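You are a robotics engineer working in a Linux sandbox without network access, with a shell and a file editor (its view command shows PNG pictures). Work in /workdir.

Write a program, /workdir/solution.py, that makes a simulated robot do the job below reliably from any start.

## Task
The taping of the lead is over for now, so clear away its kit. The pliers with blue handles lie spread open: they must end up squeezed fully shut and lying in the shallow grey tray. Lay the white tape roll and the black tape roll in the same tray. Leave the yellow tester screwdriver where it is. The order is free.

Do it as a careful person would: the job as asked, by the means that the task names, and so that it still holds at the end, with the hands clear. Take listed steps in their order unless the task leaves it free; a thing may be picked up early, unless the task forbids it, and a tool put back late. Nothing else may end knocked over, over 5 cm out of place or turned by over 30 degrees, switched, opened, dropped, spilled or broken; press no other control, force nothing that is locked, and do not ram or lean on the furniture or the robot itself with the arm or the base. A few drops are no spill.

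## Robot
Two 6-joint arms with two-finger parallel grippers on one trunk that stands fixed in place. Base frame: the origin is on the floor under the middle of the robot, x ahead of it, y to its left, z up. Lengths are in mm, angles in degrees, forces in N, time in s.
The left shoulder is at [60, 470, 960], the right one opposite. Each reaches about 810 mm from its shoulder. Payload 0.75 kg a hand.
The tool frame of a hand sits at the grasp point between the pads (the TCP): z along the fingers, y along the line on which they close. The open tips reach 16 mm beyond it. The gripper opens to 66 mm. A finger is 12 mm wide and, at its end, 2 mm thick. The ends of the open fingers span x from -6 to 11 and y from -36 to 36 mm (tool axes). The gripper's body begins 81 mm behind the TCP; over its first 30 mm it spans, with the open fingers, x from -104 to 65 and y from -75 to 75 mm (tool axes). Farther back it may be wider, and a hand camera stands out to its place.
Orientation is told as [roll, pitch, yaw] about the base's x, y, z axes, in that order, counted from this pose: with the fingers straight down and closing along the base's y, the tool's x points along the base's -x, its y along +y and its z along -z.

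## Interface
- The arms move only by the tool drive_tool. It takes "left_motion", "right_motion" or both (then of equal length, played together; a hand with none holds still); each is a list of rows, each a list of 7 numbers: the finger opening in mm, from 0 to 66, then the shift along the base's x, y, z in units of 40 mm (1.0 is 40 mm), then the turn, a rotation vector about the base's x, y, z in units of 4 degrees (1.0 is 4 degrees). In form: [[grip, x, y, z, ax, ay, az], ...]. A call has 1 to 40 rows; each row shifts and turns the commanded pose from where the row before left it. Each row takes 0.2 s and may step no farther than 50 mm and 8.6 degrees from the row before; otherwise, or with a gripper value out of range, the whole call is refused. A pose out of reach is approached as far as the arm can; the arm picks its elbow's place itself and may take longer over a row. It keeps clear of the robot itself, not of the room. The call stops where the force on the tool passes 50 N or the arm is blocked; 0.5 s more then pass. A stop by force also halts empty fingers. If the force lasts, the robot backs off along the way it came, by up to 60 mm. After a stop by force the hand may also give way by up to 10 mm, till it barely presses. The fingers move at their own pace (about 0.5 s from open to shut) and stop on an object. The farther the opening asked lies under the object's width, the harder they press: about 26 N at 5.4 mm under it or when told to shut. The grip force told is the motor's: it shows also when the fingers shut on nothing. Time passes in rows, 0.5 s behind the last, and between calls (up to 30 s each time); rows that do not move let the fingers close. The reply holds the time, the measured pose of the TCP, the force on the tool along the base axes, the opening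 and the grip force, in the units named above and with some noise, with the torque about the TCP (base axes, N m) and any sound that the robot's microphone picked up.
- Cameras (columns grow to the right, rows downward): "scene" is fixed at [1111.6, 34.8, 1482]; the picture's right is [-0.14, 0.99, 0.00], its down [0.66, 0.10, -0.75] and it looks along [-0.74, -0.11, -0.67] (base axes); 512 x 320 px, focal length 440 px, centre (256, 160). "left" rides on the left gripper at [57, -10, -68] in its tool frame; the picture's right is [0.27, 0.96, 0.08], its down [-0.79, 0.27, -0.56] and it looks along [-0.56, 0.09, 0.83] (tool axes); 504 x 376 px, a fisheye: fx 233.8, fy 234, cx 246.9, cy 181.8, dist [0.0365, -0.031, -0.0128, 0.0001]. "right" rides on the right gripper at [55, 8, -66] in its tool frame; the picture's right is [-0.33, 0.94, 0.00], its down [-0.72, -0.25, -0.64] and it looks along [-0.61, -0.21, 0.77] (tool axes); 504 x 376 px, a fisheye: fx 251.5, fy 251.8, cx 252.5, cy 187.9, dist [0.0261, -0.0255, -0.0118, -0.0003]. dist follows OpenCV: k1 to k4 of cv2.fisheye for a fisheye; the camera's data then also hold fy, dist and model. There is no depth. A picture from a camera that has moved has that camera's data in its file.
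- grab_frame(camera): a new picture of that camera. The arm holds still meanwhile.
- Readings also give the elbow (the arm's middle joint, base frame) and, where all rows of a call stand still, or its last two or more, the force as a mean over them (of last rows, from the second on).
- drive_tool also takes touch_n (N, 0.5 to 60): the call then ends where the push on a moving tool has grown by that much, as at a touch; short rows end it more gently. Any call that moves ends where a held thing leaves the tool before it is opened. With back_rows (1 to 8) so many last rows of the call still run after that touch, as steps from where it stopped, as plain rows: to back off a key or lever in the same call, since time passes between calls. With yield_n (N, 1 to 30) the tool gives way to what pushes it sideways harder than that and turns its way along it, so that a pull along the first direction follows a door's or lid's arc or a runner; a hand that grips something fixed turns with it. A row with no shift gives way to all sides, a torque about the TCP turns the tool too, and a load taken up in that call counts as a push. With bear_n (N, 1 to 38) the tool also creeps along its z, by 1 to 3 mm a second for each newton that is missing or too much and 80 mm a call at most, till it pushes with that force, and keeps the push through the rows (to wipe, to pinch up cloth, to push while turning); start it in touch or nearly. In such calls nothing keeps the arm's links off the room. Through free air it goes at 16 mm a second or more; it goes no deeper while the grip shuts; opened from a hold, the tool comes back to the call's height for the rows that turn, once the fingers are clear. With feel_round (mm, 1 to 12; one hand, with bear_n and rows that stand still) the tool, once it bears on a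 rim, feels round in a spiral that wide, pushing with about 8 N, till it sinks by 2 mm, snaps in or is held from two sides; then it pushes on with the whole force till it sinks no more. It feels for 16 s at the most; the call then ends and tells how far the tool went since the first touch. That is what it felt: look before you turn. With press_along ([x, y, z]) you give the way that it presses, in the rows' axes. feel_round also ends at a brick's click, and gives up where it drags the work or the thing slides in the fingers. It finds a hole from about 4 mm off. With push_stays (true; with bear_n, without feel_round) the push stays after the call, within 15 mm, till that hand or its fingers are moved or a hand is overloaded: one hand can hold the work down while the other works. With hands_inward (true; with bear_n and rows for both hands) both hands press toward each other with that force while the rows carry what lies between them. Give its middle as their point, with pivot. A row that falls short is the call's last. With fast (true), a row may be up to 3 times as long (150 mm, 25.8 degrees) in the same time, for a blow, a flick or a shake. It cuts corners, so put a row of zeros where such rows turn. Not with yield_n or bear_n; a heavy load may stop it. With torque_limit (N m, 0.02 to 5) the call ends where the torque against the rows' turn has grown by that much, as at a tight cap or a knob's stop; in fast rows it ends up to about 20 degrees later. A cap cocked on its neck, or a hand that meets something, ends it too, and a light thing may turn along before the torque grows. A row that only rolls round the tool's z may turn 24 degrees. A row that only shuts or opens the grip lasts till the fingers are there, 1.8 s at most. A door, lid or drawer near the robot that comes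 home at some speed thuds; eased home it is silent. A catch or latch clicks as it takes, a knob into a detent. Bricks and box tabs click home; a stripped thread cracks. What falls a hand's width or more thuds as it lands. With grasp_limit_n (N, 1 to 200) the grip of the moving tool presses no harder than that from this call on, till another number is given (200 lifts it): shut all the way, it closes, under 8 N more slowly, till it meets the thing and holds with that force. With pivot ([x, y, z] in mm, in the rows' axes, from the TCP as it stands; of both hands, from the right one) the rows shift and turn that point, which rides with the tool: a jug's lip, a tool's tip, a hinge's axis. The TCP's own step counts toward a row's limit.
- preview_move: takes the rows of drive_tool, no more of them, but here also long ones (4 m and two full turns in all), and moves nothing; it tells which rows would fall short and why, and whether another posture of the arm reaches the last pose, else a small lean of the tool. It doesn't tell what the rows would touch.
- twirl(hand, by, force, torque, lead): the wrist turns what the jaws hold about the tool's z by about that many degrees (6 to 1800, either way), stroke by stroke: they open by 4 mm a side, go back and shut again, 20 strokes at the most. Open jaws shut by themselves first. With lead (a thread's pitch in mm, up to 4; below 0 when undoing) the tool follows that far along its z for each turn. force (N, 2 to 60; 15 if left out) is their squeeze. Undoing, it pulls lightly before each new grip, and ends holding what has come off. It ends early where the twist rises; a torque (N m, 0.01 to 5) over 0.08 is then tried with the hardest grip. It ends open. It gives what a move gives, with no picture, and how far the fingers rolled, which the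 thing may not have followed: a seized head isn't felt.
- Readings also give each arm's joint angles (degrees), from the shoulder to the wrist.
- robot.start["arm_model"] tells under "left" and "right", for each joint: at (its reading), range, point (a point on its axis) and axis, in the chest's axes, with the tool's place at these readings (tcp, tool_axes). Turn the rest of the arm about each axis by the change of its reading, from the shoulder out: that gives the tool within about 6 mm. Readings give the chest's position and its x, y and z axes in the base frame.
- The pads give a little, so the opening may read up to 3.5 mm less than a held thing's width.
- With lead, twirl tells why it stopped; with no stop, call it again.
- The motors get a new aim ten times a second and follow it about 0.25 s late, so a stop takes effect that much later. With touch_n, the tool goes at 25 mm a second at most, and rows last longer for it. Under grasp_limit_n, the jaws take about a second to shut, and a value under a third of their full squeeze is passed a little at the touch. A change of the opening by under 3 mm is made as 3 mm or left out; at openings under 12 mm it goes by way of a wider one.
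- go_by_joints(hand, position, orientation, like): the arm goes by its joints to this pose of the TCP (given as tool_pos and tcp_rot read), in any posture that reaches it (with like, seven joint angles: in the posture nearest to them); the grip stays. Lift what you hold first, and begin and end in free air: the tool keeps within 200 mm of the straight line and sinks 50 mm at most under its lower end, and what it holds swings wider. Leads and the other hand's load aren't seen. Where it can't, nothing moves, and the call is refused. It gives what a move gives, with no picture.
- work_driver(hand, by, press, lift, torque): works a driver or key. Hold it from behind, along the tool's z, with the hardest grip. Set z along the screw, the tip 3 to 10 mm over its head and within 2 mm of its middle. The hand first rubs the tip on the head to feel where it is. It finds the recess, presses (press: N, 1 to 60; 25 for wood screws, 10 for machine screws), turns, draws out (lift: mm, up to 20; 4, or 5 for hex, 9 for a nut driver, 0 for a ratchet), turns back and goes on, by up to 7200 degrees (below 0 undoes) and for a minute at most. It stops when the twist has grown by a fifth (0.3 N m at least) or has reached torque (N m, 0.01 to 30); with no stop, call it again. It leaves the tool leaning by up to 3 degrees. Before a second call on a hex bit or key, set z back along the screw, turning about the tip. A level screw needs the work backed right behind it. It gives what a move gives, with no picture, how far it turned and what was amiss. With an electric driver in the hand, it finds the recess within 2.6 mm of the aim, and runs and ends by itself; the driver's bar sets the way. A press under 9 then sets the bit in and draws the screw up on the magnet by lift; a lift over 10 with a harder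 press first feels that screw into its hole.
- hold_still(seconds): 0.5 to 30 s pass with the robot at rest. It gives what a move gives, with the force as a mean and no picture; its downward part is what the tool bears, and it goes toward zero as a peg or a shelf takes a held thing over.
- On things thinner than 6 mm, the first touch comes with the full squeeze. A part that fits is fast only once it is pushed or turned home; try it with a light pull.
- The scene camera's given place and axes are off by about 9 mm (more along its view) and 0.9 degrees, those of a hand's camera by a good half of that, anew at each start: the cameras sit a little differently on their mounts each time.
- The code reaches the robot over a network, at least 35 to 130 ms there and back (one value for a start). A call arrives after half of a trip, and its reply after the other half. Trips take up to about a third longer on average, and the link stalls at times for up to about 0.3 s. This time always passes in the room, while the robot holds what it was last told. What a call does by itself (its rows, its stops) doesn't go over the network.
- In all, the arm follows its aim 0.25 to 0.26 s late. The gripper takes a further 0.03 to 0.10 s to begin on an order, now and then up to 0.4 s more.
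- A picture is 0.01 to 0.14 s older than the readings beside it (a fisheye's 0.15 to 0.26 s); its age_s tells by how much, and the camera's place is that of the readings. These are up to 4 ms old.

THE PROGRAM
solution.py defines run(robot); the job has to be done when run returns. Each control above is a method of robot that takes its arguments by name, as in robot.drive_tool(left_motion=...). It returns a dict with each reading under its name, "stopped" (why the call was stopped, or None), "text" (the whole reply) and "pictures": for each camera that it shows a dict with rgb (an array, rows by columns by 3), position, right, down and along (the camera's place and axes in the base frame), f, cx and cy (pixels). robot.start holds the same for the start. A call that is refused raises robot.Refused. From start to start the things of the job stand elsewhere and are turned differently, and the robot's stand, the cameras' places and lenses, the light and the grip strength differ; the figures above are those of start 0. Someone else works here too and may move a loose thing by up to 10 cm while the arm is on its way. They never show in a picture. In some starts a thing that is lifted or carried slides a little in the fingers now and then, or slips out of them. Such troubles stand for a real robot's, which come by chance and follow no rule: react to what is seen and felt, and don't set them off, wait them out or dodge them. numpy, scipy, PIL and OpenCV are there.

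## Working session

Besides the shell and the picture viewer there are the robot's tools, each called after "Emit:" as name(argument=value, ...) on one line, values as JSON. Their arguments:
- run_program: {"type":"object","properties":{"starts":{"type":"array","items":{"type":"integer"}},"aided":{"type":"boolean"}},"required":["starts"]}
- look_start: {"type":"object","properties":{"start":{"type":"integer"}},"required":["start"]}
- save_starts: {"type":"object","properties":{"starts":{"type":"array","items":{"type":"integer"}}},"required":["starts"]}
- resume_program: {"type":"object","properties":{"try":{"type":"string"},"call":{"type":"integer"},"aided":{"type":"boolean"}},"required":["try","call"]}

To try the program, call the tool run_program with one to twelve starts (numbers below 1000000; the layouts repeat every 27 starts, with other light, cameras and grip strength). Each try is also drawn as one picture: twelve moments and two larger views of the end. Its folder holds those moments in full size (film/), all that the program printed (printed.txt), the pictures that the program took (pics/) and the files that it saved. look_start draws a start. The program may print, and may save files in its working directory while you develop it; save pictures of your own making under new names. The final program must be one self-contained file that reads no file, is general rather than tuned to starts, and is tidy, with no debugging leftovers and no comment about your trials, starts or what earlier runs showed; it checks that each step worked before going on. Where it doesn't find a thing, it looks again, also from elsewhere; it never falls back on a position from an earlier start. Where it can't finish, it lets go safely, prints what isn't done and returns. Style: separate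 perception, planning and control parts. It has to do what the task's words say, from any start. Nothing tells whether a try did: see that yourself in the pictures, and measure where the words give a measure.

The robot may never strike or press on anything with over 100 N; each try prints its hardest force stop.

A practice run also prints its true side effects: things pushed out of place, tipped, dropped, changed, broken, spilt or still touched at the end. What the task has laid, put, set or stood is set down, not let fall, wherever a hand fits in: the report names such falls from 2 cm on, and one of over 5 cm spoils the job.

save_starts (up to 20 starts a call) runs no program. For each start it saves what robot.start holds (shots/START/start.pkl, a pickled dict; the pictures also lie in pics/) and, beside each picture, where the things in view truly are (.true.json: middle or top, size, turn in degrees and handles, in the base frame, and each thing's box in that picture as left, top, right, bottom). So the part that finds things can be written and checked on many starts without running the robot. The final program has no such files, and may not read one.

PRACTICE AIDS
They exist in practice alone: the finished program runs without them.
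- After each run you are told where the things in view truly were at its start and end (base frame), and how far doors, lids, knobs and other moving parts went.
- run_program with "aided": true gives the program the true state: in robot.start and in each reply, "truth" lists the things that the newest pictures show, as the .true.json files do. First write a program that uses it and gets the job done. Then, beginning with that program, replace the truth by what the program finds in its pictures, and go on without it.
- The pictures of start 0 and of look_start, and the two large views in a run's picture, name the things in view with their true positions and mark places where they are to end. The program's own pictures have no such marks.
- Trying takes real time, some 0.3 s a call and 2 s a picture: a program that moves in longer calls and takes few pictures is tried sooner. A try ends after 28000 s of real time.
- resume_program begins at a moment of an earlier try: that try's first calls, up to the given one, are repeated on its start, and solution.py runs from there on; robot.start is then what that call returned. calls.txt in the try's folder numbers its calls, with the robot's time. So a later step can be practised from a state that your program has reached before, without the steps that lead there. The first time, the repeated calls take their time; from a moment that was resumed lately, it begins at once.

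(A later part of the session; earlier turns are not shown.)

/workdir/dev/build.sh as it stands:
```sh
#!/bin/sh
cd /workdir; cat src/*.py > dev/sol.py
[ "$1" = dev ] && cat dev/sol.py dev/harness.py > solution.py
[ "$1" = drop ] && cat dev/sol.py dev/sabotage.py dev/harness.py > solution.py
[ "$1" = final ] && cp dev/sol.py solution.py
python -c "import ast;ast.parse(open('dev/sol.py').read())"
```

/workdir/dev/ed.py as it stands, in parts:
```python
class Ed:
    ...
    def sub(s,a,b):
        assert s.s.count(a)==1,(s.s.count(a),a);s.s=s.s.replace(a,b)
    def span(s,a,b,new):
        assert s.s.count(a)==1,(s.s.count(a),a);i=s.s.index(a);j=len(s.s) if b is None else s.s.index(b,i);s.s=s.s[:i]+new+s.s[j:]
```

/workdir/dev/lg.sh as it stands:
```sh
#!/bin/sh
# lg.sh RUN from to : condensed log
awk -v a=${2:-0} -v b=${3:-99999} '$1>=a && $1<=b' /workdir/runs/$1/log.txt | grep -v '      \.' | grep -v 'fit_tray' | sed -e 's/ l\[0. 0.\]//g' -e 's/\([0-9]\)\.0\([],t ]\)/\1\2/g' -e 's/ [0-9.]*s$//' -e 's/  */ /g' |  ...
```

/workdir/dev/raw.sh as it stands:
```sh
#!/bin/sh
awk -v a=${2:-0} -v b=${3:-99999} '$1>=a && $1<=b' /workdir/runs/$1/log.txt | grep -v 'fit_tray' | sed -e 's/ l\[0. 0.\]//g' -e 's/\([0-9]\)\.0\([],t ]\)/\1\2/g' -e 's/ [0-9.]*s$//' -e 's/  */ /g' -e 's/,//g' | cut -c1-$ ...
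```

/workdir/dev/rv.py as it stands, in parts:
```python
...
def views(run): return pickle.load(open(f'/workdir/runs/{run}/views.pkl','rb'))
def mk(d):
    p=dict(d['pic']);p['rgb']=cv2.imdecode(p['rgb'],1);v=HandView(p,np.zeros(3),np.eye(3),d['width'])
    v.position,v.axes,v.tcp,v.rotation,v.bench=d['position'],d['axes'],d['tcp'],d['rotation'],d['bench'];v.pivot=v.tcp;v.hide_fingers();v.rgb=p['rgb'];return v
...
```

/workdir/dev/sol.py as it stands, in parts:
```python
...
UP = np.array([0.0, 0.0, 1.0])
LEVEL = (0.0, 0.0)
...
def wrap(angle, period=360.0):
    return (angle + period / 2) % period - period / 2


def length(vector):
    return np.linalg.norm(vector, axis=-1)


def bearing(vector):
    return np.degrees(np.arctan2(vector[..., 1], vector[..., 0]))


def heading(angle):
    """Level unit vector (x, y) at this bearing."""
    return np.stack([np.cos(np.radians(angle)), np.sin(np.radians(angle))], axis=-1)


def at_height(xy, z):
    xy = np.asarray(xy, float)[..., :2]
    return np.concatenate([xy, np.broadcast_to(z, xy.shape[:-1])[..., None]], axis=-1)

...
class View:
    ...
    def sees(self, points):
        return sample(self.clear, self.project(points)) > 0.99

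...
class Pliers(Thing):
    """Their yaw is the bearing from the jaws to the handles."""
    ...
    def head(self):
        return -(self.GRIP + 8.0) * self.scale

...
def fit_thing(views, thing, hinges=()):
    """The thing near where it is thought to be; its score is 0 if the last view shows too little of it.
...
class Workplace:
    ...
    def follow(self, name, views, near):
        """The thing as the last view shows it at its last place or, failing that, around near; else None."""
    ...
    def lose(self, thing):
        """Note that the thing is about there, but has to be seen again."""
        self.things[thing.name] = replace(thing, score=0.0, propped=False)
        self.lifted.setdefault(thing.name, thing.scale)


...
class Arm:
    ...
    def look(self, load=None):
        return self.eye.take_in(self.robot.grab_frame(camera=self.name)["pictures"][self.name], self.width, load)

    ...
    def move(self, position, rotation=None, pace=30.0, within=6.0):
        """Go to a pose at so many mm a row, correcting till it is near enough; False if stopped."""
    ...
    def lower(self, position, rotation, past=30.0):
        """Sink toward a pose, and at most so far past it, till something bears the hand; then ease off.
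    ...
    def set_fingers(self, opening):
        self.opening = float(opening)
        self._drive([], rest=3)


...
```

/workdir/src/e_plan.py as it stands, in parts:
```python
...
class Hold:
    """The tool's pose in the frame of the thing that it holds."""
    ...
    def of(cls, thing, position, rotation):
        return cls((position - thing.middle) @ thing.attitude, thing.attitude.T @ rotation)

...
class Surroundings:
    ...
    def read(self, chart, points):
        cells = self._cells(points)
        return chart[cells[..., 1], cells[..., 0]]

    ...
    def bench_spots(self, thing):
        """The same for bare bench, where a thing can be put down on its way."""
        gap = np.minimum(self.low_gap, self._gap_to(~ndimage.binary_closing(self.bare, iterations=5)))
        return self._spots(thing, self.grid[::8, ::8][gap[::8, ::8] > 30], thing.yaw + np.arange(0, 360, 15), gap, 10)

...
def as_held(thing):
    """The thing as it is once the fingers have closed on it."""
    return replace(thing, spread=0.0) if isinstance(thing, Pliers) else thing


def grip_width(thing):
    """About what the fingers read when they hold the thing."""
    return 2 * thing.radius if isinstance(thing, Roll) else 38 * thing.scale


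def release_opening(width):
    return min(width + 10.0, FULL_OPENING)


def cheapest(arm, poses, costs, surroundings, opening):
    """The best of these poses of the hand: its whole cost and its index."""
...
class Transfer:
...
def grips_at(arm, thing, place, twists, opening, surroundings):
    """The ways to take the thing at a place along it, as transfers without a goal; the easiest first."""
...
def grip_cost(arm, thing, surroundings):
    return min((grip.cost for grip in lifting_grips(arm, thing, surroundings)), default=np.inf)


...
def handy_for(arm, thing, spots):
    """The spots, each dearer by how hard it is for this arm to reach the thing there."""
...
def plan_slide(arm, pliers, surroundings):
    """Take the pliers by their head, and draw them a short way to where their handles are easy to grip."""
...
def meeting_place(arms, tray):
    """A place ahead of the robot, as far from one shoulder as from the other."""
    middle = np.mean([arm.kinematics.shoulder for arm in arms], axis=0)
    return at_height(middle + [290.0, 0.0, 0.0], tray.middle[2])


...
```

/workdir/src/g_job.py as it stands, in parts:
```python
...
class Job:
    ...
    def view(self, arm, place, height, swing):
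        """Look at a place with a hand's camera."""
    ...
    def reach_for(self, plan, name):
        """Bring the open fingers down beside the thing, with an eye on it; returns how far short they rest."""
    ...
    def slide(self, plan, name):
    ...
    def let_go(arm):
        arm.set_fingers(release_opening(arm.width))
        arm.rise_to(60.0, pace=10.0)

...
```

```bash
cd /workdir/dev && python sm.py '017_*' '016_*'; ls ../runs | tail -12; ls ../runs/017_start42; W=230 ./lg.sh 017_start42 0 400 | cut -c1-230 | head -70
```

```text
017_start35 [25s Pl c11.0 p-35] L1.2 CRASH
017_start42 [23s Pl c11.0 p25 slide t40] L2.4 L8.7 TRAY+31#6 [72s Pl c1.1 p0] L0.8 CRASH
017_start47 [24s Pr c0.9 p0 slide t-0] L0.5 L7.8 [63s Pr c1.0 p0] L1.2 CRASH
017_start50 [23s Pr c4.7 p-10] L9.5 **46s#5 the fingers didn't come to r** [56s Pr c8.4 p25] L-0.8 CRASH
017_start69 [24s Pl c11.1 p25 slide t40] L13.1 **44s#5 the fingers didn't come to r** [56s Pl c14.7 p25 slide t40] L3.1 L6.7 TRAY+10#10 [102s Pl c0.8 p5] L-0.4 CRASH
017_start74 [23s Pr c0.9 p0 slide t-0] L0.6 L7.7 [59s Pr c1.4 p0] L0.5 CRASH
017_start96 [23s Pl c11.5 p25 slide t40] L1.5 L7.9 TRAY+21#7 [75s Pl c1.5 p5] L0.4 CRASH
016_start42 [24s Pl c26.0 p-10 k-9 relay] L1.8 !56:left-tool **59s#7 slipped out of the fingers** [66s Pl c36.2 p-15 k-12] L1.3 !97:left-tool **100s#12 no firm grip** **113s#14 no arm can bring it to the t** **120s#16 no arm can bring it to the t** **128s#18 no arm can bring it to the t** **136s#20 no arm can bring it to the t** **144s#22 no arm can bring it to the t** **152s#24 no arm can bring it to the t** [163s Wl c0.2 p0] L0.4 L-1.6 [229s Bl c0.0 p0] L-1.2 L3.0
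016_start43 [42s Pr c7.2 p-15] L1.5 L4.1 [123s Wl c1.3 p5] L1.3 L-2.4 [203s Bl c0.1 p0] L0.5 L-2.3
016_start47 [25s Pr c19.6 p-15 k3] L0.8 L-0.4 [91s Wr c0.6 p-5] L1.6 L-0.3 [196s Bl c8.2 p0 relay] L-0.8 L0.2 [262s Br c0.1 p0] L0.6 L4.2
016_start50 [24s Pr c5.6 p-10] L10.9 **49s#6 the fingers didn't come to r** [59s Pr c8.5 p25] L-0.5 L-0.8 [162s Wl c11.9 p-15] L1.7 L-0.6 [259s Bl c11.5 p5 relay] L-0.8 L1.9 [329s Br c3.7 p-25] **340s#46 no longer where it was seen** [352s Br c3.5 p-25] **364s#50 no longer where it was seen** [375s Br c3.4 p-25] **388s#54 no longer where it was seen** [399s Br c3.1 p-20] **411s#58 no longer where it was seen** [422s Br c3.5 p-25] **435s#62 no longer where it was seen** [446s Br c3.6 p-25] **457s#66 no longer where it was seen** [469s Br c3.5 p-25] **480s#70 no longer where it was seen**
016_start69 [25s Pl c26.6 p-15 k-9 relay] L0.0 **60s#6 no firm grip** [71s Pl c35.2 p-15 k-12] L-1.3 **102s#10 no firm grip** [114s Pl c26.3 p-30 k-9] L-1.5 **144s#15 no firm grip** **152s#17 no arm can bring it to the t** **160s#19 no arm can bring it to the t** **168s#21 no arm can bring it to the t** **176s#23 no arm can bring it to the t** **184s#25 no arm can bring it to the t** [196s Wl c0.1 p0] L-0.0 L-1.1 TRAY+3#32 [251s Bl c0.0 p0] L0.3 L-2.1
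016_start74 [24s Pr c25.3 p-20 k3] L0.5 L0.8 [97s Wr c0.3 p5] L0.5 L5.0 [174s Bl c8.1 p0 relay] L-3.9 L4.9 [239s Br c0.0 p0] L1.0 L-0.5
016_start96 [24s Pl c27.8 p-10 k-9 relay] L0.5 L1.0 [75s Pl c1.5 p-15] L0.2 L0.5 [143s Wl c0.2 p0] L-0.4 L-0.2 [207s Bl c0.1 p0] L-0.3 L0.4
016_start97 [26s Pr c8.7 p-10 heel5] L1.9 L4.7 [104s Wl c0.3 p-5] L-0.5 L0.1 [170s Bl c0.6 p5] L-1.0 L0.5
016_start50
016_start69
016_start74
016_start96
016_start97
017_start35
017_start42
017_start47
017_start50
017_start69
017_start74
017_start96
calls.txt
film
film.png
log.txt
pics
printed.txt
solution.py
views.pkl
 0 find_tray [375.4 469.7 700.5] 520 -> <tray [506.8 547.1 700.5] y34.1 [267.4 223.7] sc0.85 n4>
 11.6 LOOK#0 left [465.4 503.6 923.1] bench 758.7~4.1 [ 0.4 -0. 3. ] 0.3s now25 pliers[696, 361, 768]y63t0 W[399, 647, 769]y137t0 B[491, 815, 769]y152t0 tray[551, 563, 771]y-57t0
 13.9 LOOK#1 left [457.6 574.6 988. ] bench 759.0~5.3 [0.4 0. 3.1] 0.3s now25 pliers[696, 361, 768]y63t0 W[399, 647, 769]y137t0 B[491, 815, 769]y152t0 tray[551, 563, 771]y-57t0
 13.9 find_tray [506.8 547.1 759. ] 150 -> <tray [554.2 563.7 759. ] y32.8 [242. 204.] sc0.84 n4>
 13.9 find_thing pliers [553.8 563.5 759. ] 520 -> (<pliers [674.3 354.5 759. ] y76.3 s1.052 24.5 sc0.97> <pliers [674.3 354.5 759. ] y76.3 s1.052 24.5 sc0.97> <pliers [674.3 354.5 759. ] y76.3 s1.052 24.5 sc0.97>)
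 20.1 LOOK#2 left [583.4 341.4 987.6] bench 759.3~5.1 [-0.4 0.3 3.4] 0.4s now25 pliers[696, 361, 768]y63t0 W[399, 647, 769]y137t0 B[491, 815, 769]y152t0 tray[551, 563, 771]y-57t0
 20.1 find_thing pliers [674.3 354.5 759.3] 150 -> (<pliers [672.9 353.8 759.3] y75.4 s1.056 24.7 sc0.98> <pliers [673. 353.8 759.3] y75.4 s1.056 24.7 sc0.98> <pliers [673. 353.8 759.3] y75.4 s1.055 24.7 sc0.98>)
 20.1 fit_thing -> <pliers [673. 353.8 759.3] y75.4 s1.056 24.7 sc0.98>
 20.1 follow pliers [674.3 354.5 759. ] -> <pliers [673. 353.8 759.3] y75.4 s1.056 24.7 sc0.98>
 23.4 LOOK#3 left [625.8 393.9 927.6] bench 757.0~4.1 [-0.4 0.4 3.2] 0.4s now25 pliers[696, 361, 768]y63t0 W[399, 647, 769]y137t0 B[491, 815, 769]y152t0 tray[551, 563, 771]y-57t0
 23.4 fit_thing -> <pliers [674.7 353.8 757. ] y75.5 s1.069 24.5 sc0.98>
 23.4 follow pliers [673. 353.8 759.3] -> <pliers [674.7 353.8 757. ] y75.5 s1.069 24.5 sc1.10>
 23.4 locate pliers -> left
 23.4 grip_cost left -> inf
 23.4 grip_cost right -> inf
 23.4 plan_slide left -> <plan 11 left <hold [-46.8 3.8 14.7] [40. 0. 25.]> py75 <pliers [655.2 370.1 757. ] y405.5 s1.069 24.5 sc1.10> slide>
 23.4 choose_transfer left pliers -> <plan 11 left <hold [-46.8 3.8 14.7] [40. 0. 25.]> py75 <pliers [655.2 370.1 757. ] y405.5 s1.069 24.5 sc1.10> slide>
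 33.1 LOOK#4 left [652.1 323.9 853.2] bench 758.7~3.2 [-0.1 1.4 2.7] 0.3s now25 pliers[696, 361, 768]y63t0 W[399, 647, 769]y137t0 B[491, 815, 769]y152t0 tray[551, 563, 771]y-57t0
 33.1 fit_thing -> <pliers [676.1 356.2 758.7] y73.3 s1.061 30.4 sc0.98>
 33.1 follow pliers [674.7 353.8 757. ] -> <pliers [676.1 356.2 758.7] y73.3 s1.061 30.4 sc0.98>
 35.3 LOOK#5 left [653.3 325.3 802.6] bench 758.9~2.3 [-0.3 1.6 2.6] 0.5s now25 pliers[696, 361, 768]y63t0 W[399, 647, 769]y137t0 B[491, 815, 769]y152t0 tray[551, 563, 771]y-57t0
 35.3 fit_thing -> <pliers [675.9 356.2 758.9] y72.1 s1.042 32.7 sc0.98>
 35.3 follow pliers [676.1 356.2 758.7] -> <pliers [675.9 356.2 758.9] y72.1 s1.042 32.7 sc1.10>
 46 lower left [657.9 312.7 773.5] -> 2.4
 56.6 lower left [621. 335. 767.9] -> 8.7
 60.2 stow pliers -> None
 67.5 LOOK#6 left [588.7 350.3 992.7] bench 757.7~5.3 [-0. 0.3 2.9] 0.4s now0 pliers[634, 399, 768]y87t0 W[396, 652, 769]y137t0 B[491, 815, 769]y152t0 tray[535, 589, 771]y-57t0
 67.5 fit_thing -> <pliers [658.6 373.5 757.7] y410.7 s0.849 40.4 sc0.38>
 67.5 find_thing pliers [655.2 370.1 757.7] 150 -> (<pliers [624.9 385.4 757.7] y86.8 s1.075 -0.4 sc0.98> <pliers [624.9 385.3 757.7] y86.8 s1.074 -0.4 sc0.98> <pliers [624.9 385.4 757.7] y86.8 s1.074 -0.4 sc0.98>)
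 67.5 fit_thing -> <pliers [624.9 385.4 757.7] y86.8 s1.074 -0.4 sc0.98>
 67.5 fit_propped 33 -> <pliers [622.5 384.5 763.7] y86.1 l[-1.6 2.8] s1.069 -0.2 sc0.98>
 67.5 follow pliers [655.2 370.1 757. ] -> <pliers [624.9 385.4 757.7] y86.8 s1.074 -0.4 sc0.98>
 71.6 LOOK#7 left [595.8 425.1 930.2] bench 758.3~4.3 [ 0.3 -0.1 3. ] 0.4s now0 pliers[634, 399, 768]y87t0 W[396, 652, 769]y137t0 B[491, 815, 769]y152t0 tray[535, 589, 771]y-57t0
 71.6 fit_thing -> <pliers [624.8 383.6 758.3] y87 s1.070 -0.4 sc0.98>
 71.6 fit_propped 33 -> <pliers [623.6 383.8 760.6] y86.6 l[-0.8 3. ] s1.069 0 sc0.98>
 71.6 follow pliers [624.9 385.4 757.7] -> <pliers [624.8 383.6 758.3] y87 s1.070 -0.4 sc1.10>
 71.6 locate pliers -> left
 71.6 grip_cost left -> 0.9
 71.6 grip_cost right -> inf
 71.6 plan_slide left -> <plan 18.1 left <hold [-48.6 1.6 15.7] [30. 0. 5.]> py87 <pliers [646.3 401. 758.3] y387 s1.070 -0.4 sc1.10> slide>
 71.6 find_thing white roll [555.8 562.5 758.3] 520 -> (<white roll [394.7 642.8 758.3] y0 s0.982 0 sc0.93> <white roll [480.7 811.8 758.3] y0 s1.085 0 sc0.69> <white roll [642. 892.2 758.3] y0 s1.214 0 sc0.59>)
 71.6 find_thing black roll [555.8 562.5 758.3] 520 -> (<black roll [486.6 812.6 758.3] y0 s0.937 0 sc0.69> <black roll [395.2 642.7 758.3] y0 s1.030 0 sc0.64> <black roll [192.2 62.9 758.3] y0 s0.808 0 sc0.31>)
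 71.6 plan_transfer left -> <plan 1.1 left <hold [11.1 0. 16. ] [-0. 0. 0.]> py87 <pliers [525.9 564.5 761.3] y-7 s1.070 0 sc1.10> to tray>
 71.6 plan_transfer right -> <plan inf right None py0 None to tray>
 71.6 choose_transfer left pliers -> <plan 1.1 left <hold [11.1 0. 16. ] [-0. 0. 0.]> py87 <pliers [525.9 564.5 761.3] y-7 s1.070 0 sc1.10> to tray>
 83.2 LOOK#8 left [622.7 394.1 854.9] bench 759.2~2.9 [0.5 0.2 3.1] 0.4s now0 pliers[634, 399, 768]y87t0 W[396, 652, 769]y137t0 B[491, 815, 769]y152t0 tray[535, 589, 771]y-57t0
 83.2 fit_thing -> <pliers [624.5 386.3 759.2] y87 s1.073 -0.2 sc0.97>
 83.2 fit_propped 33 -> <pliers [624.3 385.6 760.4] y87 l[-0.3 1.7] s1.069 -0.2 sc0.97>
 83.2 follow pliers [624.8 383.6 758.3] -> <pliers [624.5 386.3 759.2] y87 s1.073 -0.2 sc1.09>
 88.5 LOOK#9 left [626.3 397.7 805.6] bench 759.3~2 [0.5 0.2 3.1] 0.3s now0 pliers[634, 399, 768]y87t0 W[396, 652, 769]y137t0 B[491, 815, 769]y152t0 tray[535, 589, 771]y-57t0
 88.5 fit_thing -> <pliers [624.6 386. 759.3] y87 s1.073 -0.1 sc0.97>
 88.5 fit_propped 33 -> <pliers [624.4 385.6 759.9] y87 l[0. 2.2] s1.069 -0.2 sc0.97>
 88.5 follow pliers [624.5 386.3 759.2] -> <pliers [624.6 386. 759.3] y87 s1.073 -0.1 sc1.09>
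 101.2 lower left [625.2 397. 775.3] -> 0.8
 102.5 LOOK#10 left [626.7 396.3 776.1] bench 759.1~1.5 [0.5 0.3 3.1] 0.3s now-0 pliers[635, 399, 768]y84t0 W[396, 652, 769]y137t0 B[491, 815, 769]y152t0 tray[535, 589, 771]y-57t0
 102.5 fit_thing -> <pliers [624.5 388.4 759.1] y82.9 s1.087 0.8 sc0.94>
 102.5 grip pliers -> <pliers [624.5 388.4 759.1] y82.9 s1.073 0 sc0.94>
 102.5 Traceback (most recent call last):
```

```bash
cd /workdir/dev && cat harness.py rv.py t23.py t18.py
```

```text
# ---- DEV HARNESS ----
import pickle, time, traceback, io
_run=run
def run(robot):
    np.set_printoptions(precision=1,suppress=True,linewidth=200)
    f=open('log.txt','w');V=[];st={'t':0,'T':robot.start.get('truth') or []}
    def L(*a): print(f"{st['t']:6.1f}",*a,file=f,flush=True)
    def S(x):
        if isinstance(x,Thing): return f"<{x.name} {x.middle} y{x.yaw:.1f} l{np.array(x.lean)} s{x.scale:.3f} {getattr(x,'spread',0):.1f} sc{x.score:.2f}{' PROP'*x.propped}>"
        if isinstance(x,Tray): return f"<tray {x.middle} y{x.yaw:.1f} {x.size} sc{x.score:.2f} n{x.sides_seen}>"
        if isinstance(x,Transfer): return f"<plan {x.cost:.1f} {x.arm.name} {S(x.hold)} py{x.pick_yaw:.0f} {S(x.goal)} {x.kind}>"
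        if isinstance(x,Hold): return f"<hold {x.offset} {Rotation.from_matrix(x.rotation@FINGERS_DOWN).as_euler('ZXY',degrees=True)}>"
        if isinstance(x,Arm): return x.name
        if isinstance(x,(list,tuple)): return '('+' '.join(S(y) for y in x[:3])+')'
        if isinstance(x,np.ndarray): return str(x) if x.size<4 else ''
        if isinstance(x,(float,np.floating)): return f'{x:.1f}'
        return str(x) if isinstance(x,(str,bool,int,np.bool_)) or x is None else ''
    class Proxy:
        def __getattr__(s,n): return getattr(robot,n)
        def drive_tool(s,**k):
            r=robot.drive_tool(**k);h='left' if 'left_motion' in k else 'right';st['t']=r['t']
            L('      .',h[0],len(k[h+'_motion']),r[h+'_tool_pos'],r[h+'_tcp_rot'],r[h+'_wrist_force'],r[h+'_width'],r['stopped'] or '',*[l for l in r['text'].split('\n') if 'sound' in l or 'heard' in l]);return r
        def grab_frame(s,camera):
            r=robot.grab_frame(camera=camera);st['pic']=r['pictures'][camera];st['T']=r.get('truth') or [];return r
    def spy(owner,n,depth=[0]):
        g=owner[n] if isinstance(owner,dict) else getattr(owner,n)
        def w(*a,**k):
            quiet=depth[0]>0;leaf=n.startswith('find_') or n=='fit_propped';depth[0]+=leaf;t0=time.process_time()
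            try: r=g(*a,**k)
            except Setback as e: L(n,'SETBACK',e);raise
            finally: depth[0]-=leaf
            if not quiet: L(n,*[S(x) for x in a if not isinstance(x,(Thing,Tray,tuple,list,Hold,Transfer))],'->',S(r),f'{time.process_time()-t0:.1f}s')
            return r
        if isinstance(owner,dict): owner[n]=w
        else: setattr(owner,n,w)
    G=_run.__globals__
    for n in 'fit_propped fit_thing fit_tray find_tray find_thing plan_transfer plan_relay plan_slide grip_cost renew_goal'.split(): spy(G,n)
    for n in 'lower'.split(): spy(Arm,n)
    spy(Workplace,'follow')
    for n in 'stow locate grip carry check_tray choose_transfer'.split(): spy(Job,n)
    ol=Arm.look
    def N(t):
        if 'roll' not in t['name']: return t['name'].split()[-1]
        sizes=st.setdefault('sizes',set());sizes|={tuple(x['size']) for x in st['T']+(robot.start.get('truth') or []) if 'roll' in x['name'] and 'size' in x}
        return 'roll' if len(sizes)!=2 else 'WB'[sorted(sizes).index(tuple(t['size']))]
    def look(a,load=None):
        t0=time.process_time();v=ol(a,load);e=a.eye;p=dict(st['pic']);p['rgb']=cv2.imencode('.png',np.asarray(p['rgb'],np.uint8))[1]
        V.append(dict(arm=a.name,pic=p,position=v.position,axes=v.axes,tcp=v.tcp,rotation=v.rotation,width=a.width,bench=e.bench,truth=st['T'],load=load and dict(load.__dict__)))
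        L(f'LOOK#{len(V)-1}',a.name,a.position,f'bench {e.bench:.1f}~{e.bench_doubt:.1f}',e.skew,f'{time.process_time()-t0:.1f}s',*[f"{N(t)}{t['centre']}y{t.get('yaw')}t{t.get('tilt')}" if 'now' not in t else f"now{t['now']}" for t in st['T'] if 'centre' in t and any(k in t['name'] for k in('pliers','roll','tray'))]);return v
    Arm.look=look
    try: _run(Proxy())
    except Exception: traceback.print_exc();L(traceback.format_exc())
    pickle.dump(V,open('views.pkl','wb'));print('t',st['t'],'looks',len(V))
# helpers to rebuild views from a run
from common import *
from sol import *
def views(run): return pickle.load(open(f'/workdir/runs/{run}/views.pkl','rb'))
def mk(d):
    p=dict(d['pic']);p['rgb']=cv2.imdecode(p['rgb'],1);v=HandView(p,np.zeros(3),np.eye(3),d['width'])
    v.position,v.axes,v.tcp,v.rotation,v.bench=d['position'],d['axes'],d['tcp'],d['rotation'],d['bench'];v.pivot=v.tcp;v.hide_fingers();v.rgb=p['rgb'];return v
def draw(v,t,txt=''):
    im=v.rgb.copy()
    if isinstance(t,Pliers):
        for c,r in zip(*t.discs()): cv2.circle(im,v.project(c).astype(int).tolist(),int(r/v.pixel_size(c)),(0,255,0),1)
    elif t is not None:
        for z in (0,t.height): cv2.polylines(im,[v.project(t.middle+at_height(t.radius*heading(np.arange(0,360,10)),z)@t.attitude.T).astype(np.int32)],True,(0,255,0),1)
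    cv2.putText(im,txt,(5,20),0,0.6,(255,255,0),2);return im
# offline test of follow() on view pairs with truth
from rv import *
import sys,re,time,sol
from multiprocessing import Pool
from t16 import kit
def parse(run):
    trays={};k=-1;tr=None;sc={};pairs=[];lost={}
    for l in open(f'/workdir/runs/{run}/log.txt'):
        m=re.search(r'LOOK#(\d+)',l)
        if m: k=int(m[1])
        m=re.search(r'(?:fit|find)_tray.*-> <tray \[([^]]*)\] y(\S+) \[([^]]*)\] sc(\S+)',l)
        if m and float(m[4])>=.5: tr=Tray(np.array(m[1].split(),float),float(m[2]),np.array(m[3].split(),float))
        trays[k]=tr
        m=re.search(r' grip .*-> <([a-z ]*) \[.* s(\S+) ',l)
        if m: sc.setdefault(m[1],float(re.search(r'\] s(\S+) ',l)[1]))
    return trays,sc
def one(a):
    run,k,n=a.split(':');k=int(k);name={'p':'pliers','w':'white roll','b':'black roll'}[n];V=views(run);trays,sc=parse(run)
    vs=[mk(V[k-1]),mk(V[k])];W=Workplace();W.tray=replace(trays[k],middle=at_height(trays[k].middle,vs[1].bench));T=V[k]['truth']
    sizes=sorted({tuple(t['size']) for d in V for t in d['truth'] if 'tape roll' in t['name'] and 'size' in t})
    if n=='p':
        t=[t for t in T if t['name']=='combination pliers'][0];h=[t for t in T if t['name']=='pliers handle'][0];y=bearing((np.array(t['centre'])+h['centre'])/2-h['pivot'])
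        g=Pliers(middle=at_height(h['pivot'][:2]+40*heading(y),vs[1].bench+38),yaw=y,scale=sc[name])
    else:
        t=[t for t in T if 'tape roll' in t['name'] and tuple(t.get('size',()))==sizes['wb'.index(n)%len(sizes)]];t=t['wb'.index(n)%len(t)]
        g=Roll(name=name,middle=at_height(t['centre'],vs[1].bench+38),scale=sc[name])
    W.lose(replace(g,middle=g.middle+[15,-12,0]));F=[];fp=fit_propped
    def spy(*a): r=fp(*a);F.append(f'{r.score:.2f}/{r.highest_underside()-vs[1].bench:.0f}/{length(r.lean):.0f}');return r
    sol.fit_propped=spy;t0=time.time();r=W.follow(name,vs,g.middle)
    return f"{a[9:]} tilt{t['tilt']} -> "+(f"prop{int(r.propped)} lean{length(r.lean):.0f} d{length((r.middle-g.middle)[:2]):.0f} sc{r.score:.2f} stowed{int(W.is_stowed(name))}" if r else 'None')+f' {time.time()-t0:.1f}s '+' '.join(F),draw(vs[1],r,a[9:])[:260,80:420]
if __name__=='__main__':
    R=Pool(2).map(one,sys.argv[1:]);[print(r[0]) for r in R];sheet([r[1] for r in R],5,'/workdir/out/vw.png')
# t18.py RUN:look ... : views with the next fit drawn
from rv import *
import sys,re
ims=[]
for a in sys.argv[1:]:
    run,k=a.split(':');k=int(k);v=mk(views(run)[k]);L=open(f'/workdir/runs/{run}/log.txt').read().split(f'LOOK#{k} ')[1].split('LOOK#')[0]
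    m=re.search(r'fit_thing +-> <([a-z ]*) \[([^]]*)\] y(\S+) l\[([^]]*)\] s(\S+) (\S+) sc(\S+)>',L);t=None
    if m:
        kw=dict(name=m[1],middle=np.array(m[2].split(),float),yaw=float(m[3]),lean=np.array(m[4].split(),float),scale=float(m[5]))
        t=Pliers(spread=float(m[6]),**kw) if m[1]=='pliers' else Roll(**kw)
    im=v.rgb.copy()
    if isinstance(t,Pliers):
        mask=np.zeros(im.shape[:2],np.uint8)
        for c,r in zip(*t.discs(False)): cv2.fillConvexPoly(mask,cv2.convexHull(v.project(c+r*UNIT_BALL).astype(np.int32)),1)
        cv2.drawContours(im,cv2.findContours(mask,0,1)[0],-1,(0,255,0),1)
    else: im=draw(v,t)
    im=(255*(im/255.)**0.7).astype(np.uint8);cv2.putText(im,a[9:]+(f' {m[7]}' if m else ''),(5,20),0,0.6,(255,255,0),2);ims.append(im)
sheet(ims,min(3,len(ims)),'/workdir/out/vw.png')
```

```bash
cd /workdir/dev && export OMP_NUM_THREADS=1 OPENBLAS_NUM_THREADS=1 && ./build.sh dev && python t18.py 017_start42:3 017_start42:4 017_start42:5 017_start69:3 017_start69:5 017_start96:3; ./raw.sh 017_start42 44 61
```

```text
 44.4 . l 1 [660.4 312.4 776] [-2.6 25.6 108.4] [-24.3 4.6 10.6] 56.4 
 45.2 . l 1 [661.8 311.1 775.9] [-2.7 26 108.2] [-27.3 6.4 12.2] 56.6 
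 46 . l 1 [661.7 310.8 775.9] [-2.5 26.1 108.5] [7.6 -2 2.5] 55.9 
 46 lower left [657.9 312.7 773.5] -> 2.4
 47.4 . l 3 [661.1 309.4 775.9] [-2.2 26.4 108.9] [14.7 -2.7 3.3] 29.3 
 51.9 . l 19 [619.1 331.4 776.1] [-2.6 25.8 81.8] [28.5 -5 -7.4] 29.1 
 52.6 . l 1 [619.3 331.6 776.1] [-2.6 25.8 81.9] [12.6 -3.4 1.6] 29.1 
 53.4 . l 1 [619.1 333.3 776.2] [-2.3 25.5 82.1] [-24.6 -0.1 3.6] 29.1 
 54.2 . l 1 [619.6 333.7 776.1] [-2.2 25.4 82.3] [-27.9 0.2 4.2] 29.1 
 55 . l 1 [620.8 334.1 775.7] [-2.2 25.5 82.6] [-28.7 0.3 7.4] 29.1 
 55.8 . l 1 [621.5 334.5 775.9] [-2.3 25.6 82.6] [-28.1 0.7 7.9] 29.1 
 56.6 . l 1 [622.2 334.7 776.6] [-2.1 25.6 83] [-21.8 1.4 2.2] 29.1 
 56.6 lower left [621. 335. 767.9] -> 8.7
 58 . l 3 [623.4 336.2 776.6] [-2.5 25.5 82.9] [-3.5 -0.5 2.1] 39.1 
 60.2 . l 8 [621.1 337.6 812.1] [-1.2 25.4 83.7] [-1.6 -0.3 -8.3] 39.1 
 60.2 stow pliers -> None
```

View /workdir/out/vw.png

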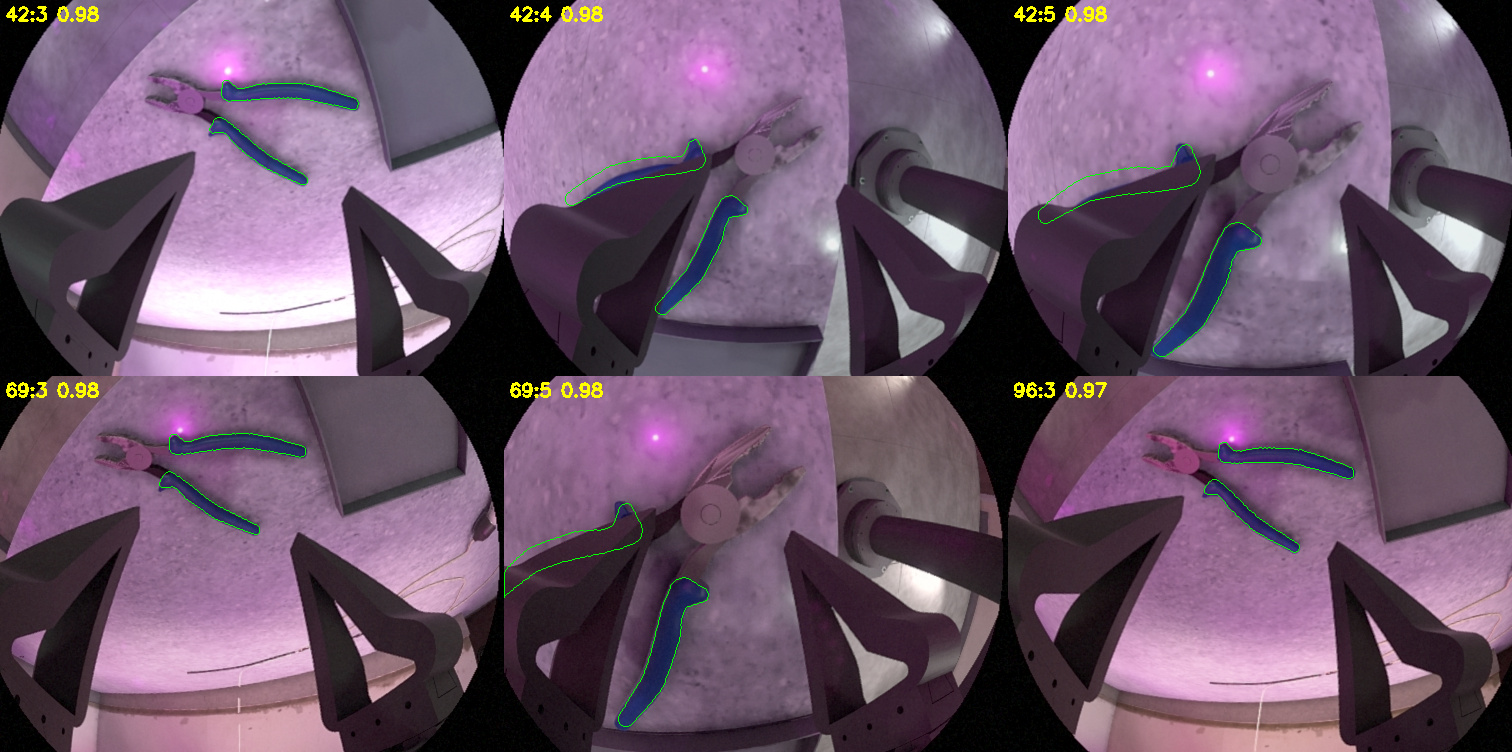

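```bash
cd /workdir/dev && export OMP_NUM_THREADS=1 OPENBLAS_NUM_THREADS=1 && cat ed.py && cat > e35.py <<'EOF'
from ed import Ed
with Ed('d_things') as e:
    e.sub('''    VARIES = {"glow": 0.05}     # what is fitted besides place and size, with its usual spread
''','')
    e.sub('''    def discs(self):
        """The footprint as discs: their centres and radii."""
''','''    def varies(self, view):
        """What is fitted besides place and size, with its usual error."""
        return {"glow": 0.05}

    def discs(self):
        """The footprint as discs: their centres and radii."""
''')
    e.sub('''    VARIES = {"yaw": 6.0, "spread": 8.0}
''','')
    e.sub('''    def head(self):
        return -(self.GRIP + 8.0) * self.scale
''','''    def head(self):
        """How far from their middle, along their yaw, the root of the jaws lies."""
        return -(self.GRIP + 8.0) * self.scale

    def swung(self, angle):
        """The pliers turned about their head."""
        shift = self.head * (heading(self.yaw) - heading(self.yaw + angle))
        return replace(self, middle=self.middle + at_height(shift, 0.0), yaw=self.yaw + angle)

    def varies(self, view):
        """A spread that is known isn't measured anew in a view that hides a handle."""
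        in_sight = view.sees(self.discs(with_head=False)[0]).reshape(2, -1).mean(axis=1)
        return {"yaw": 6.0} if self.is_sure and in_sight.min() < 0.5 else {"yaw": 6.0, "spread": 8.0}
''')
    e.sub('''            return replace(thing, score=0.0)

    def model(steps):
        varied = {name: getattr(thing, name) + spread * step
                  for (name, spread), step in zip(thing.VARIES.items(), steps[3:])}
''','''            return replace(thing, score=0.0)
    errors = thing.varies(views[-1])

    def model(steps):
        varied = {name: getattr(thing, name) + error * step for (name, error), step in zip(errors.items(), steps[3:])}
''')
    e.sub('len(thing.VARIES)','len(errors)')
with Ed('e_plan') as e:
    e.sub('''    def pose(self, middle, yaw, lean=LEVEL):
''','''    @property
    def slant(self):
        """By how much the pads are turned against the thing's sides."""
        return wrap(bearing(self.rotation[:, 1]) - 90.0, 180.0)

    def pose(self, middle, yaw, lean=LEVEL):
''')
    e.sub('''    def hand_cost(self''','''    def room_for(self, thing):
        """How far the thing lies from the tray's walls and from the other things."""
        centres, radii = thing.discs()
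        return np.min(self.read(self.low_gap, centres) - radii)

    def hand_cost(self''')
    e.span('def plan_slide(','def meeting_place(','''def plan_slide(arm, pliers, surroundings):
    """Take the pliers by their head, and draw them a short way to where their handles are easy to grip.

    Pads that close at a slant swing the pliers into line, so there has to be room for that.
    """
    middles, yaws, costs = handy_for(arm, as_held(pliers), surroundings.bench_spots(pliers))
    room = min(surroundings.room_for(pliers), 12.0)
    twists = [flip + slant for flip, slant in product((0, 180), range(-40, 50, 10))
              if all(surroundings.room_for(pliers.swung(share * slant)) >= room for share in (0.3, 0.6, 1.0))]
    best = Transfer(np.inf, arm)
    for grip in grips_at(arm, pliers, pliers.head, twists, 58.0, surroundings)[:30]:
        load = as_held(pliers.swung(grip.hold.slant))
        hold = Hold.of(load, *grip.hold.pose(pliers.middle, pliers.yaw))
        change = length((middles - load.middle)[:, :2]) + np.abs(wrap(yaws - load.yaw))
        near = np.flatnonzero(change < 110.0)
        cost, spot = cheapest(arm, hold.pose(middles[near], yaws[near]), grip.cost + (costs + change / 30.0)[near],
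                              surroundings, release_opening(grip_width(load)))
        if cost < best.cost:
            goal = replace(load, middle=middles[near[spot]], yaw=yaws[near[spot]])
            best = replace(grip, cost=cost, goal=goal, kind="slide")
    return replace(best, cost=best.cost + grip_cost(arm, best.goal, surroundings)) if best.goal else best


''')
with Ed('g_job') as e:
    e.span('    def slide(self','    @staticmethod\n    def let_go','''    def slide(self, plan, name):
        """Draw the pliers along the bench by their head; the next look tells how far they came."""
        arm, goal = plan.arm, plan.goal
        self.reach_for(plan, name)
        load = self.workplace.things[name].swung(plan.hold.slant)
        self.workplace.lose(goal)
        arm.set_fingers(0.0)
        hold = Hold.of(load, arm.position, arm.rotation)
        position, rotation = hold.pose(at_height(goal.middle, arm.eye.bench), goal.yaw)
        arm.move(position + 2.0 * UP, rotation, pace=10.0, within=10.0)
        arm.lower(position - 8.0 * UP, rotation)
        self.let_go(arm)

''')
EOF
python e35.py && ./build.sh dev && grep -n "def meeting_place" -B3 -A2 ../src/e_plan.py && grep -n "def let_go" -B4 ../src/g_job.py
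cat > t25.py <<'EOF'
# chain of fits along a run's first looks
from rv import *
import sys,re
for a in sys.argv[1:]:
    run,k0,k1=a.split(':');V=views(run);L=open(f'/workdir/runs/{run}/log.txt').read().split(f'LOOK#{k0} ')[1]
    m=re.search(r'fit_thing +-> <([a-z ]*) \[([^]]*)\] y(\S+) l\[([^]]*)\] s(\S+) (\S+) sc(\S+)>',L)
    t=Pliers(middle=np.array(m[2].split(),float),yaw=float(m[3]),scale=float(m[5]),spread=float(m[6]),score=1)
    for k in range(int(k0),int(k1)+1):
        v=mk(V[k]);s=v.sees(t.discs(False)[0]).reshape(2,-1).mean(1);t=fit_thing([v],replace(t,middle=at_height(t.middle,v.bench)))
        h=[x for x in V[k]['truth'] if x['name']=='pliers handle']
        print(run,k,s.round(2),t.middle.round(1),f'y{t.yaw:.1f} s{t.scale:.3f} {t.spread:.1f} sc{t.score:.2f}','pivot err',h and (t.middle[:2]-40*t.scale*heading(t.yaw)-h[0]['pivot'][:2]).round(1))
EOF
python t25.py 017_start42:3:5 017_start69:3:9 017_start96:3:6 017_start50:3:5 016_start50:3:6
```

```text
class Ed:
    def __init__(s,n): s.p='/workdir/src/'+n+'.py';s.s=open(s.p).read()
    def __enter__(s): return s
    def __exit__(s,t,*a):
        if t is None: open(s.p,'w').write(s.s)
    def sub(s,a,b):
        assert s.s.count(a)==1,(s.s.count(a),a);s.s=s.s.replace(a,b)
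    def span(s,a,b,new):
        assert s.s.count(a)==1,(s.s.count(a),a);i=s.s.index(a);j=len(s.s) if b is None else s.s.index(b,i);s.s=s.s[:i]+new+s.s[j:]
376-    return replace(best, cost=best.cost + grip_cost(arm, best.goal, surroundings)) if best.goal else best
377-
378-
379:def meeting_place(arms, tray):
380-    """A place ahead of the robot, as far from one shoulder as from the other."""
381-    middle = np.mean([arm.kinematics.shoulder for arm in arms], axis=0)
285-        arm.lower(position - 8.0 * UP, rotation)
286-        self.let_go(arm)
287-
288-    @staticmethod
289:    def let_go(arm):
017_start42 3 [1. 1.] [674.7 353.8 757. ] y75.4 s1.069 24.6 sc0.98 pivot err [ 1.9 -1.6]
017_start42 4 [0.65 0.  ] [674.5 356.  758.7] y75.3 s1.099 24.6 sc0.00 pivot err [ 1.4 -0.5]
017_start42 5 [0.71 0.  ] [674.5 356.  758.9] y75.3 s1.099 24.6 sc0.00 pivot err [ 1.4 -0.5]
017_start69 3 [1. 1.] [673.8 354.5 759.1] y75.5 s1.062 24.8 sc0.98 pivot err [ 1.2 -0.6]
017_start69 4 [0.74 0.  ] [673.1 357.1 759. ] y76.7 s1.032 24.8 sc0.98 pivot err [1.6 3. ]
017_start69 5 [0.88 0.  ] [672.5 357.2 760.4] y76.8 s1.012 24.8 sc0.98 pivot err [1.3 3.8]
017_start69 6 [1. 1.] [673.5 352.6 761. ] y77.9 s1.050 24.7 sc0.98 pivot err [-2.3  0.5]
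017_start69 7 [1. 1.] [675.3 351.9 760. ] y77.7 s1.056 24.7 sc0.98 pivot err [-0.8 -0.4]
017_start69 8 [0.71 0.  ] [675.6 353.3 758.7] y78.3 s1.023 24.7 sc0.00 pivot err [0.3 2.2]
017_start69 9 [0.94 0.  ] [679.1 352.3 762.6] y73.5 s1.004 34.1 sc0.98 pivot err [0.7 2.8]
017_start96 3 [1. 1.] [673.9 354.2 758.4] y75.6 s1.059 24.8 sc0.97 pivot err [ 1.4 -0.9]
017_start96 4 [0.82 0.  ] [672.7 356.5 759.5] y76.5 s1.012 24.8 sc0.99 pivot err [1.3 3.2]
017_start96 5 [1. 0.] [673.9 356.5 764.2] y76.2 s1.028 24.8 sc0.97 pivot err [2.  2.6]
017_start96 6 [1. 0.] [674.1 356.2 764.5] y75.9 s1.030 24.8 sc0.98 pivot err [2.1 2.3]
017_start50 3 [0.71 1.  ] [ 320.5 -296.5  768.3] y302.7 s1.070 25.2 sc0.98 pivot err [-1.6 -4.5]
017_start50 4 [0.56 1.  ] [ 322.  -296.1  768.8] y303.0 s1.059 25.8 sc0.98 pivot err [-0.1 -4.6]
017_start50 5 [0.44 1.  ] [ 322.2 -296.1  768.5] y302.9 s1.058 25.8 sc0.96 pivot err [ 0.2 -4.6]
016_start50 3 [0.71 1.  ] [ 320.4 -296.3  767.9] y302.7 s1.070 25.2 sc0.98 pivot err [-1.7 -4.3]
016_start50 4 [0.56 1.  ] [ 321.9 -296.2  768.6] y302.9 s1.063 25.7 sc0.98 pivot err [-0.1 -4.4]
016_start50 5 [0.35 1.  ] [ 322.4 -296.4  768.1] y302.9 s1.065 25.7 sc0.95 pivot err [ 0.3 -4.6]
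016_start50 6 [0.41 1.  ] [ 322.4 -296.6  767.6] y303.0 s1.065 25.7 sc0.95 pivot err [ 0.3 -4.9]
```

```bash
cd /workdir/dev && export OMP_NUM_THREADS=1 OPENBLAS_NUM_THREADS=1 && W=170 ./raw.sh 017_start50 22 48; python t18.py 017_start50:3 017_start50:4 017_start50:5 017_start50:7 017_start50:9 017_start50:10
```

```text
 23.2 . r 7 [280 -283.2 933.9] [1.3 2 40.2] [2 0 6.5] 66 
 23.2 LOOK#3 right [ 280. -283.2 933.9] bench 768.3~4.1 [ 0.3 -1.6 0.4] 0.4s now25 pliers[310 -314 774]y-70t0 W[325 106 775]y-66t0 B[408 268 775]y-135t0 tray[536 -34 778]
 23.2 fit_thing -> <pliers [ 320.5 -296.5 768.3] y302.7 s1.070 25.2 sc0.98>
 23.2 follow pliers [ 319.9 -294.9 767.9] -> <pliers [ 320.5 -296.5 768.3] y302.7 s1.070 25.2 sc1.10>
 23.2 locate pliers -> right
 23.2 grip_cost left -> inf
 23.2 grip_cost right -> 0.2
 23.2 plan_slide right -> <plan 14.9 right <hold [-47.9 2.9 15.4] [40. 0. 15.]> py303 <pliers [ 370. -369.6 768.3] y647.7 s1.070 25.2 sc1.10> slide>
 23.2 find_thing white roll [531.5 -42.6 768.3] 520 -> (<white roll [338.1 80.8 768.3] y0 s0.949 0 sc0.90> <white roll [418.6 235.5 768.3] y0 s1.065 0 sc0.69> <white roll
 23.2 find_thing black roll [531.5 -42.6 768.3] 520 -> (<black roll [421.9 231.8 768.3] y0 s0.917 0 sc0.72> <black roll [177.9 295. 768.3] y0 s0.887 0 sc0.38> <black roll
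 23.2 plan_transfer left -> <plan inf left None py0 None to tray>
 23.2 plan_transfer right -> <plan 4.7 right <hold [ 0.9 0. 17.1] [ -0. 0. -10.]> py303 <pliers [507.4 -81.4 771.3] y16.3 s1.070 0 sc1.10> to tray>
 23.2 choose_transfer right pliers -> <plan 4.7 right <hold [ 0.9 0. 17.1] [ -0. 0. -10.]> py303 <pliers [507.4 -81.4 771.3] y16.3 s1.070 0 sc1.10> to tray>
 31.6 . r 23 [319 -292.6 934.2] [-2 -11.1 -56.9] [-7.9 -9.7 -2.3] 66 
 33.6 . r 7 [317.3 -294.6 865.7] [-1.5 -9.8 -57.5] [0.6 2.8 6.5] 66 
 33.6 LOOK#4 right [ 317.3 -294.6 865.7] bench 768.8~2.7 [ 0.3 -1.2 0.7] 0.4s now25 pliers[310 -314 774]y-70t0 W[325 106 775]y-66t0 B[408 268 775]y-135t0 tray[536 -34 778
 33.6 fit_thing -> <pliers [ 322. -296.1 768.8] y303 s1.059 25.8 sc0.98>
 33.6 follow pliers [ 320.5 -296.5 768.3] -> <pliers [ 322. -296.1 768.8] y303 s1.059 25.8 sc1.10>
 35.9 . r 6 [319.8 -293.9 817] [-1.2 -9.7 -57.5] [0.7 2.7 6.5] 66 
 36.9 . r 2 [320.2 -293.9 815.1] [-1.1 -9.9 -57.7] [-1.5 0.4 3] 66 
 37.9 . r 2 [319.7 -292.2 818.3] [-0.8 -9.6 -57.7] [5.7 4.9 -6.9] 66 
 37.9 LOOK#5 right [ 319.7 -292.2 818.3] bench 768.5~1.8 [ 0.4 -1.2 0.8] 0.4s now25 pliers[310 -314 774]y-70t0 W[325 106 775]y-66t0 B[408 268 775]y-135t0 tray[536 -34 778
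 37.9 fit_thing -> <pliers [ 322.5 -296.7 768.5] y303.2 s1.050 26.5 sc0.96>
 37.9 follow pliers [ 322. -296.1 768.8] -> <pliers [ 322.5 -296.7 768.5] y303.2 s1.050 26.5 sc1.08>
 39.2 . r 1 [321.6 -292.1 818.3] [-0.3 -9.9 -57.7] [2.3 2.1 6.1] 66 
 40 . r 1 [321.1 -293.1 812.8] [-0.6 -9.5 -58] [0.9 3.5 6.1] 66 
 40.8 . r 1 [320.8 -293.6 808.4] [-0.8 -9.6 -57.7] [-0.4 0.9 5.8] 66 
 41.6 . r 1 [321.3 -294.5 803.8] [-1 -9.6 -57.6] [1.8 3.3 6.7] 66 
 42.4 . r 1 [322.1 -296.1 800] [-1.1 -10 -57.6] [0.9 2 6.6] 66 
 43.2 . r 1 [322.2 -296 796.6] [-1.3 -10 -57.5] [-1.6 0.5 7.7] 66 
 44 . r 1 [322.5 -295.7 796.3] [-1.2 -9.7 -57.1] [1.4 1.9 15.3] 66 
 44.8 . r 1 [322.2 -296 795.9] [-1.2 -9.7 -57.1] [-3.6 -0.7 27.2] 66 
 45.6 . r 1 [321.9 -296.1 794.9] [-1 -9.6 -57] [-7.3 -0.7 39.1] 66 
 46.4 . r 1 [321.7 -296 795.1] [-1.1 -9.5 -57] [-2.9 -2.4 9.8] 66 
 46.4 lower right [ 323. -297.5 785.6] -> 9.5
 46.4 grip SETBACK the fingers didn't come to rest beside it
 46.4 stow SETBACK the fingers didn't come to rest beside it
```

View /workdir/out/vw.png

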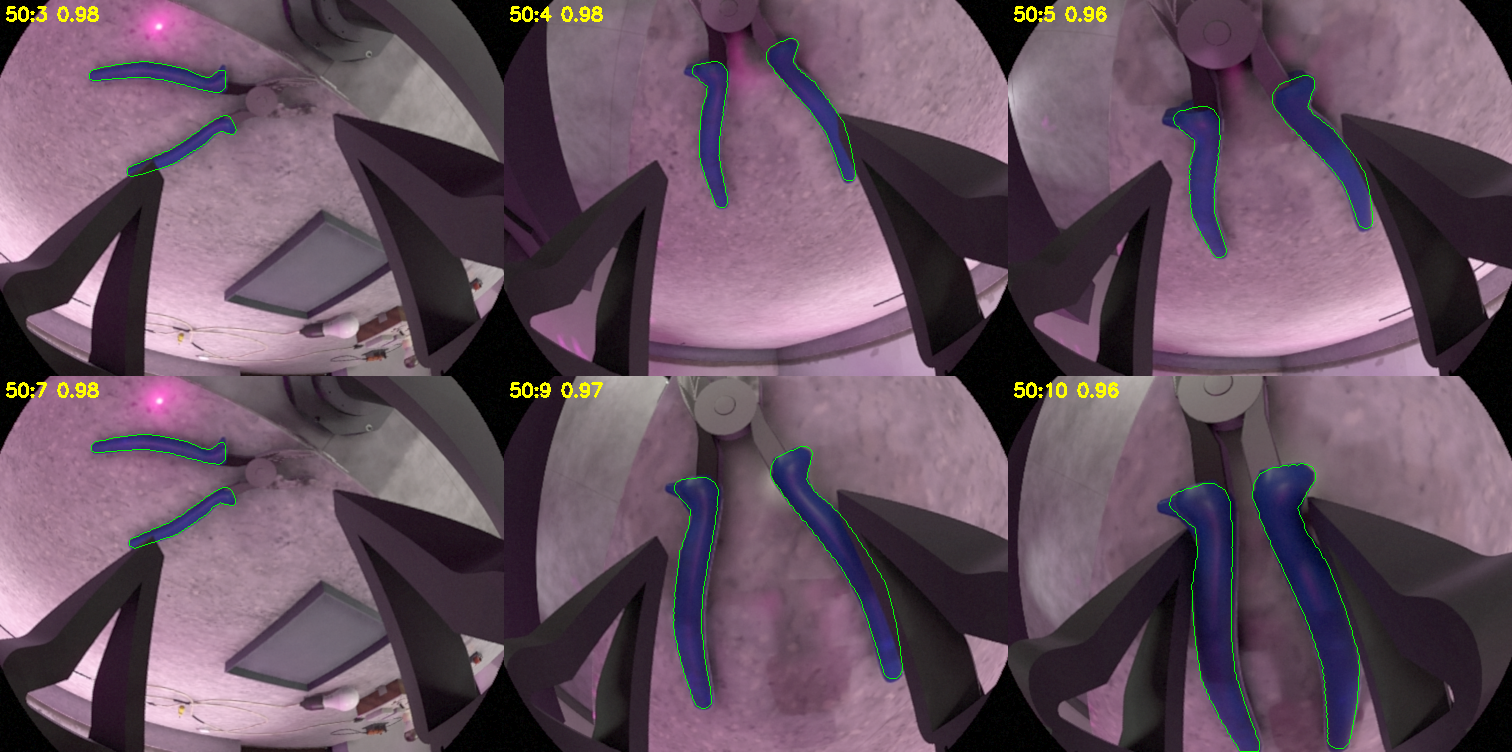

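```bash
cd /workdir/dev && cat > e36.py <<'EOF'
from ed import Ed
with Ed('g_job') as e:
    e.sub('''        if above > thing.height / 2:
''','''        if above > thing.height / 2:
            workplace.follow(name, [arm.eye.views[-1], arm.look()], thing.middle)
''')
with Ed('d_things') as e:
    e.sub('in_sight.mean() > 0.35','in_sight.mean() > 0.3')
EOF
python e36.py && ./build.sh dev
```

```text
(no output)
```

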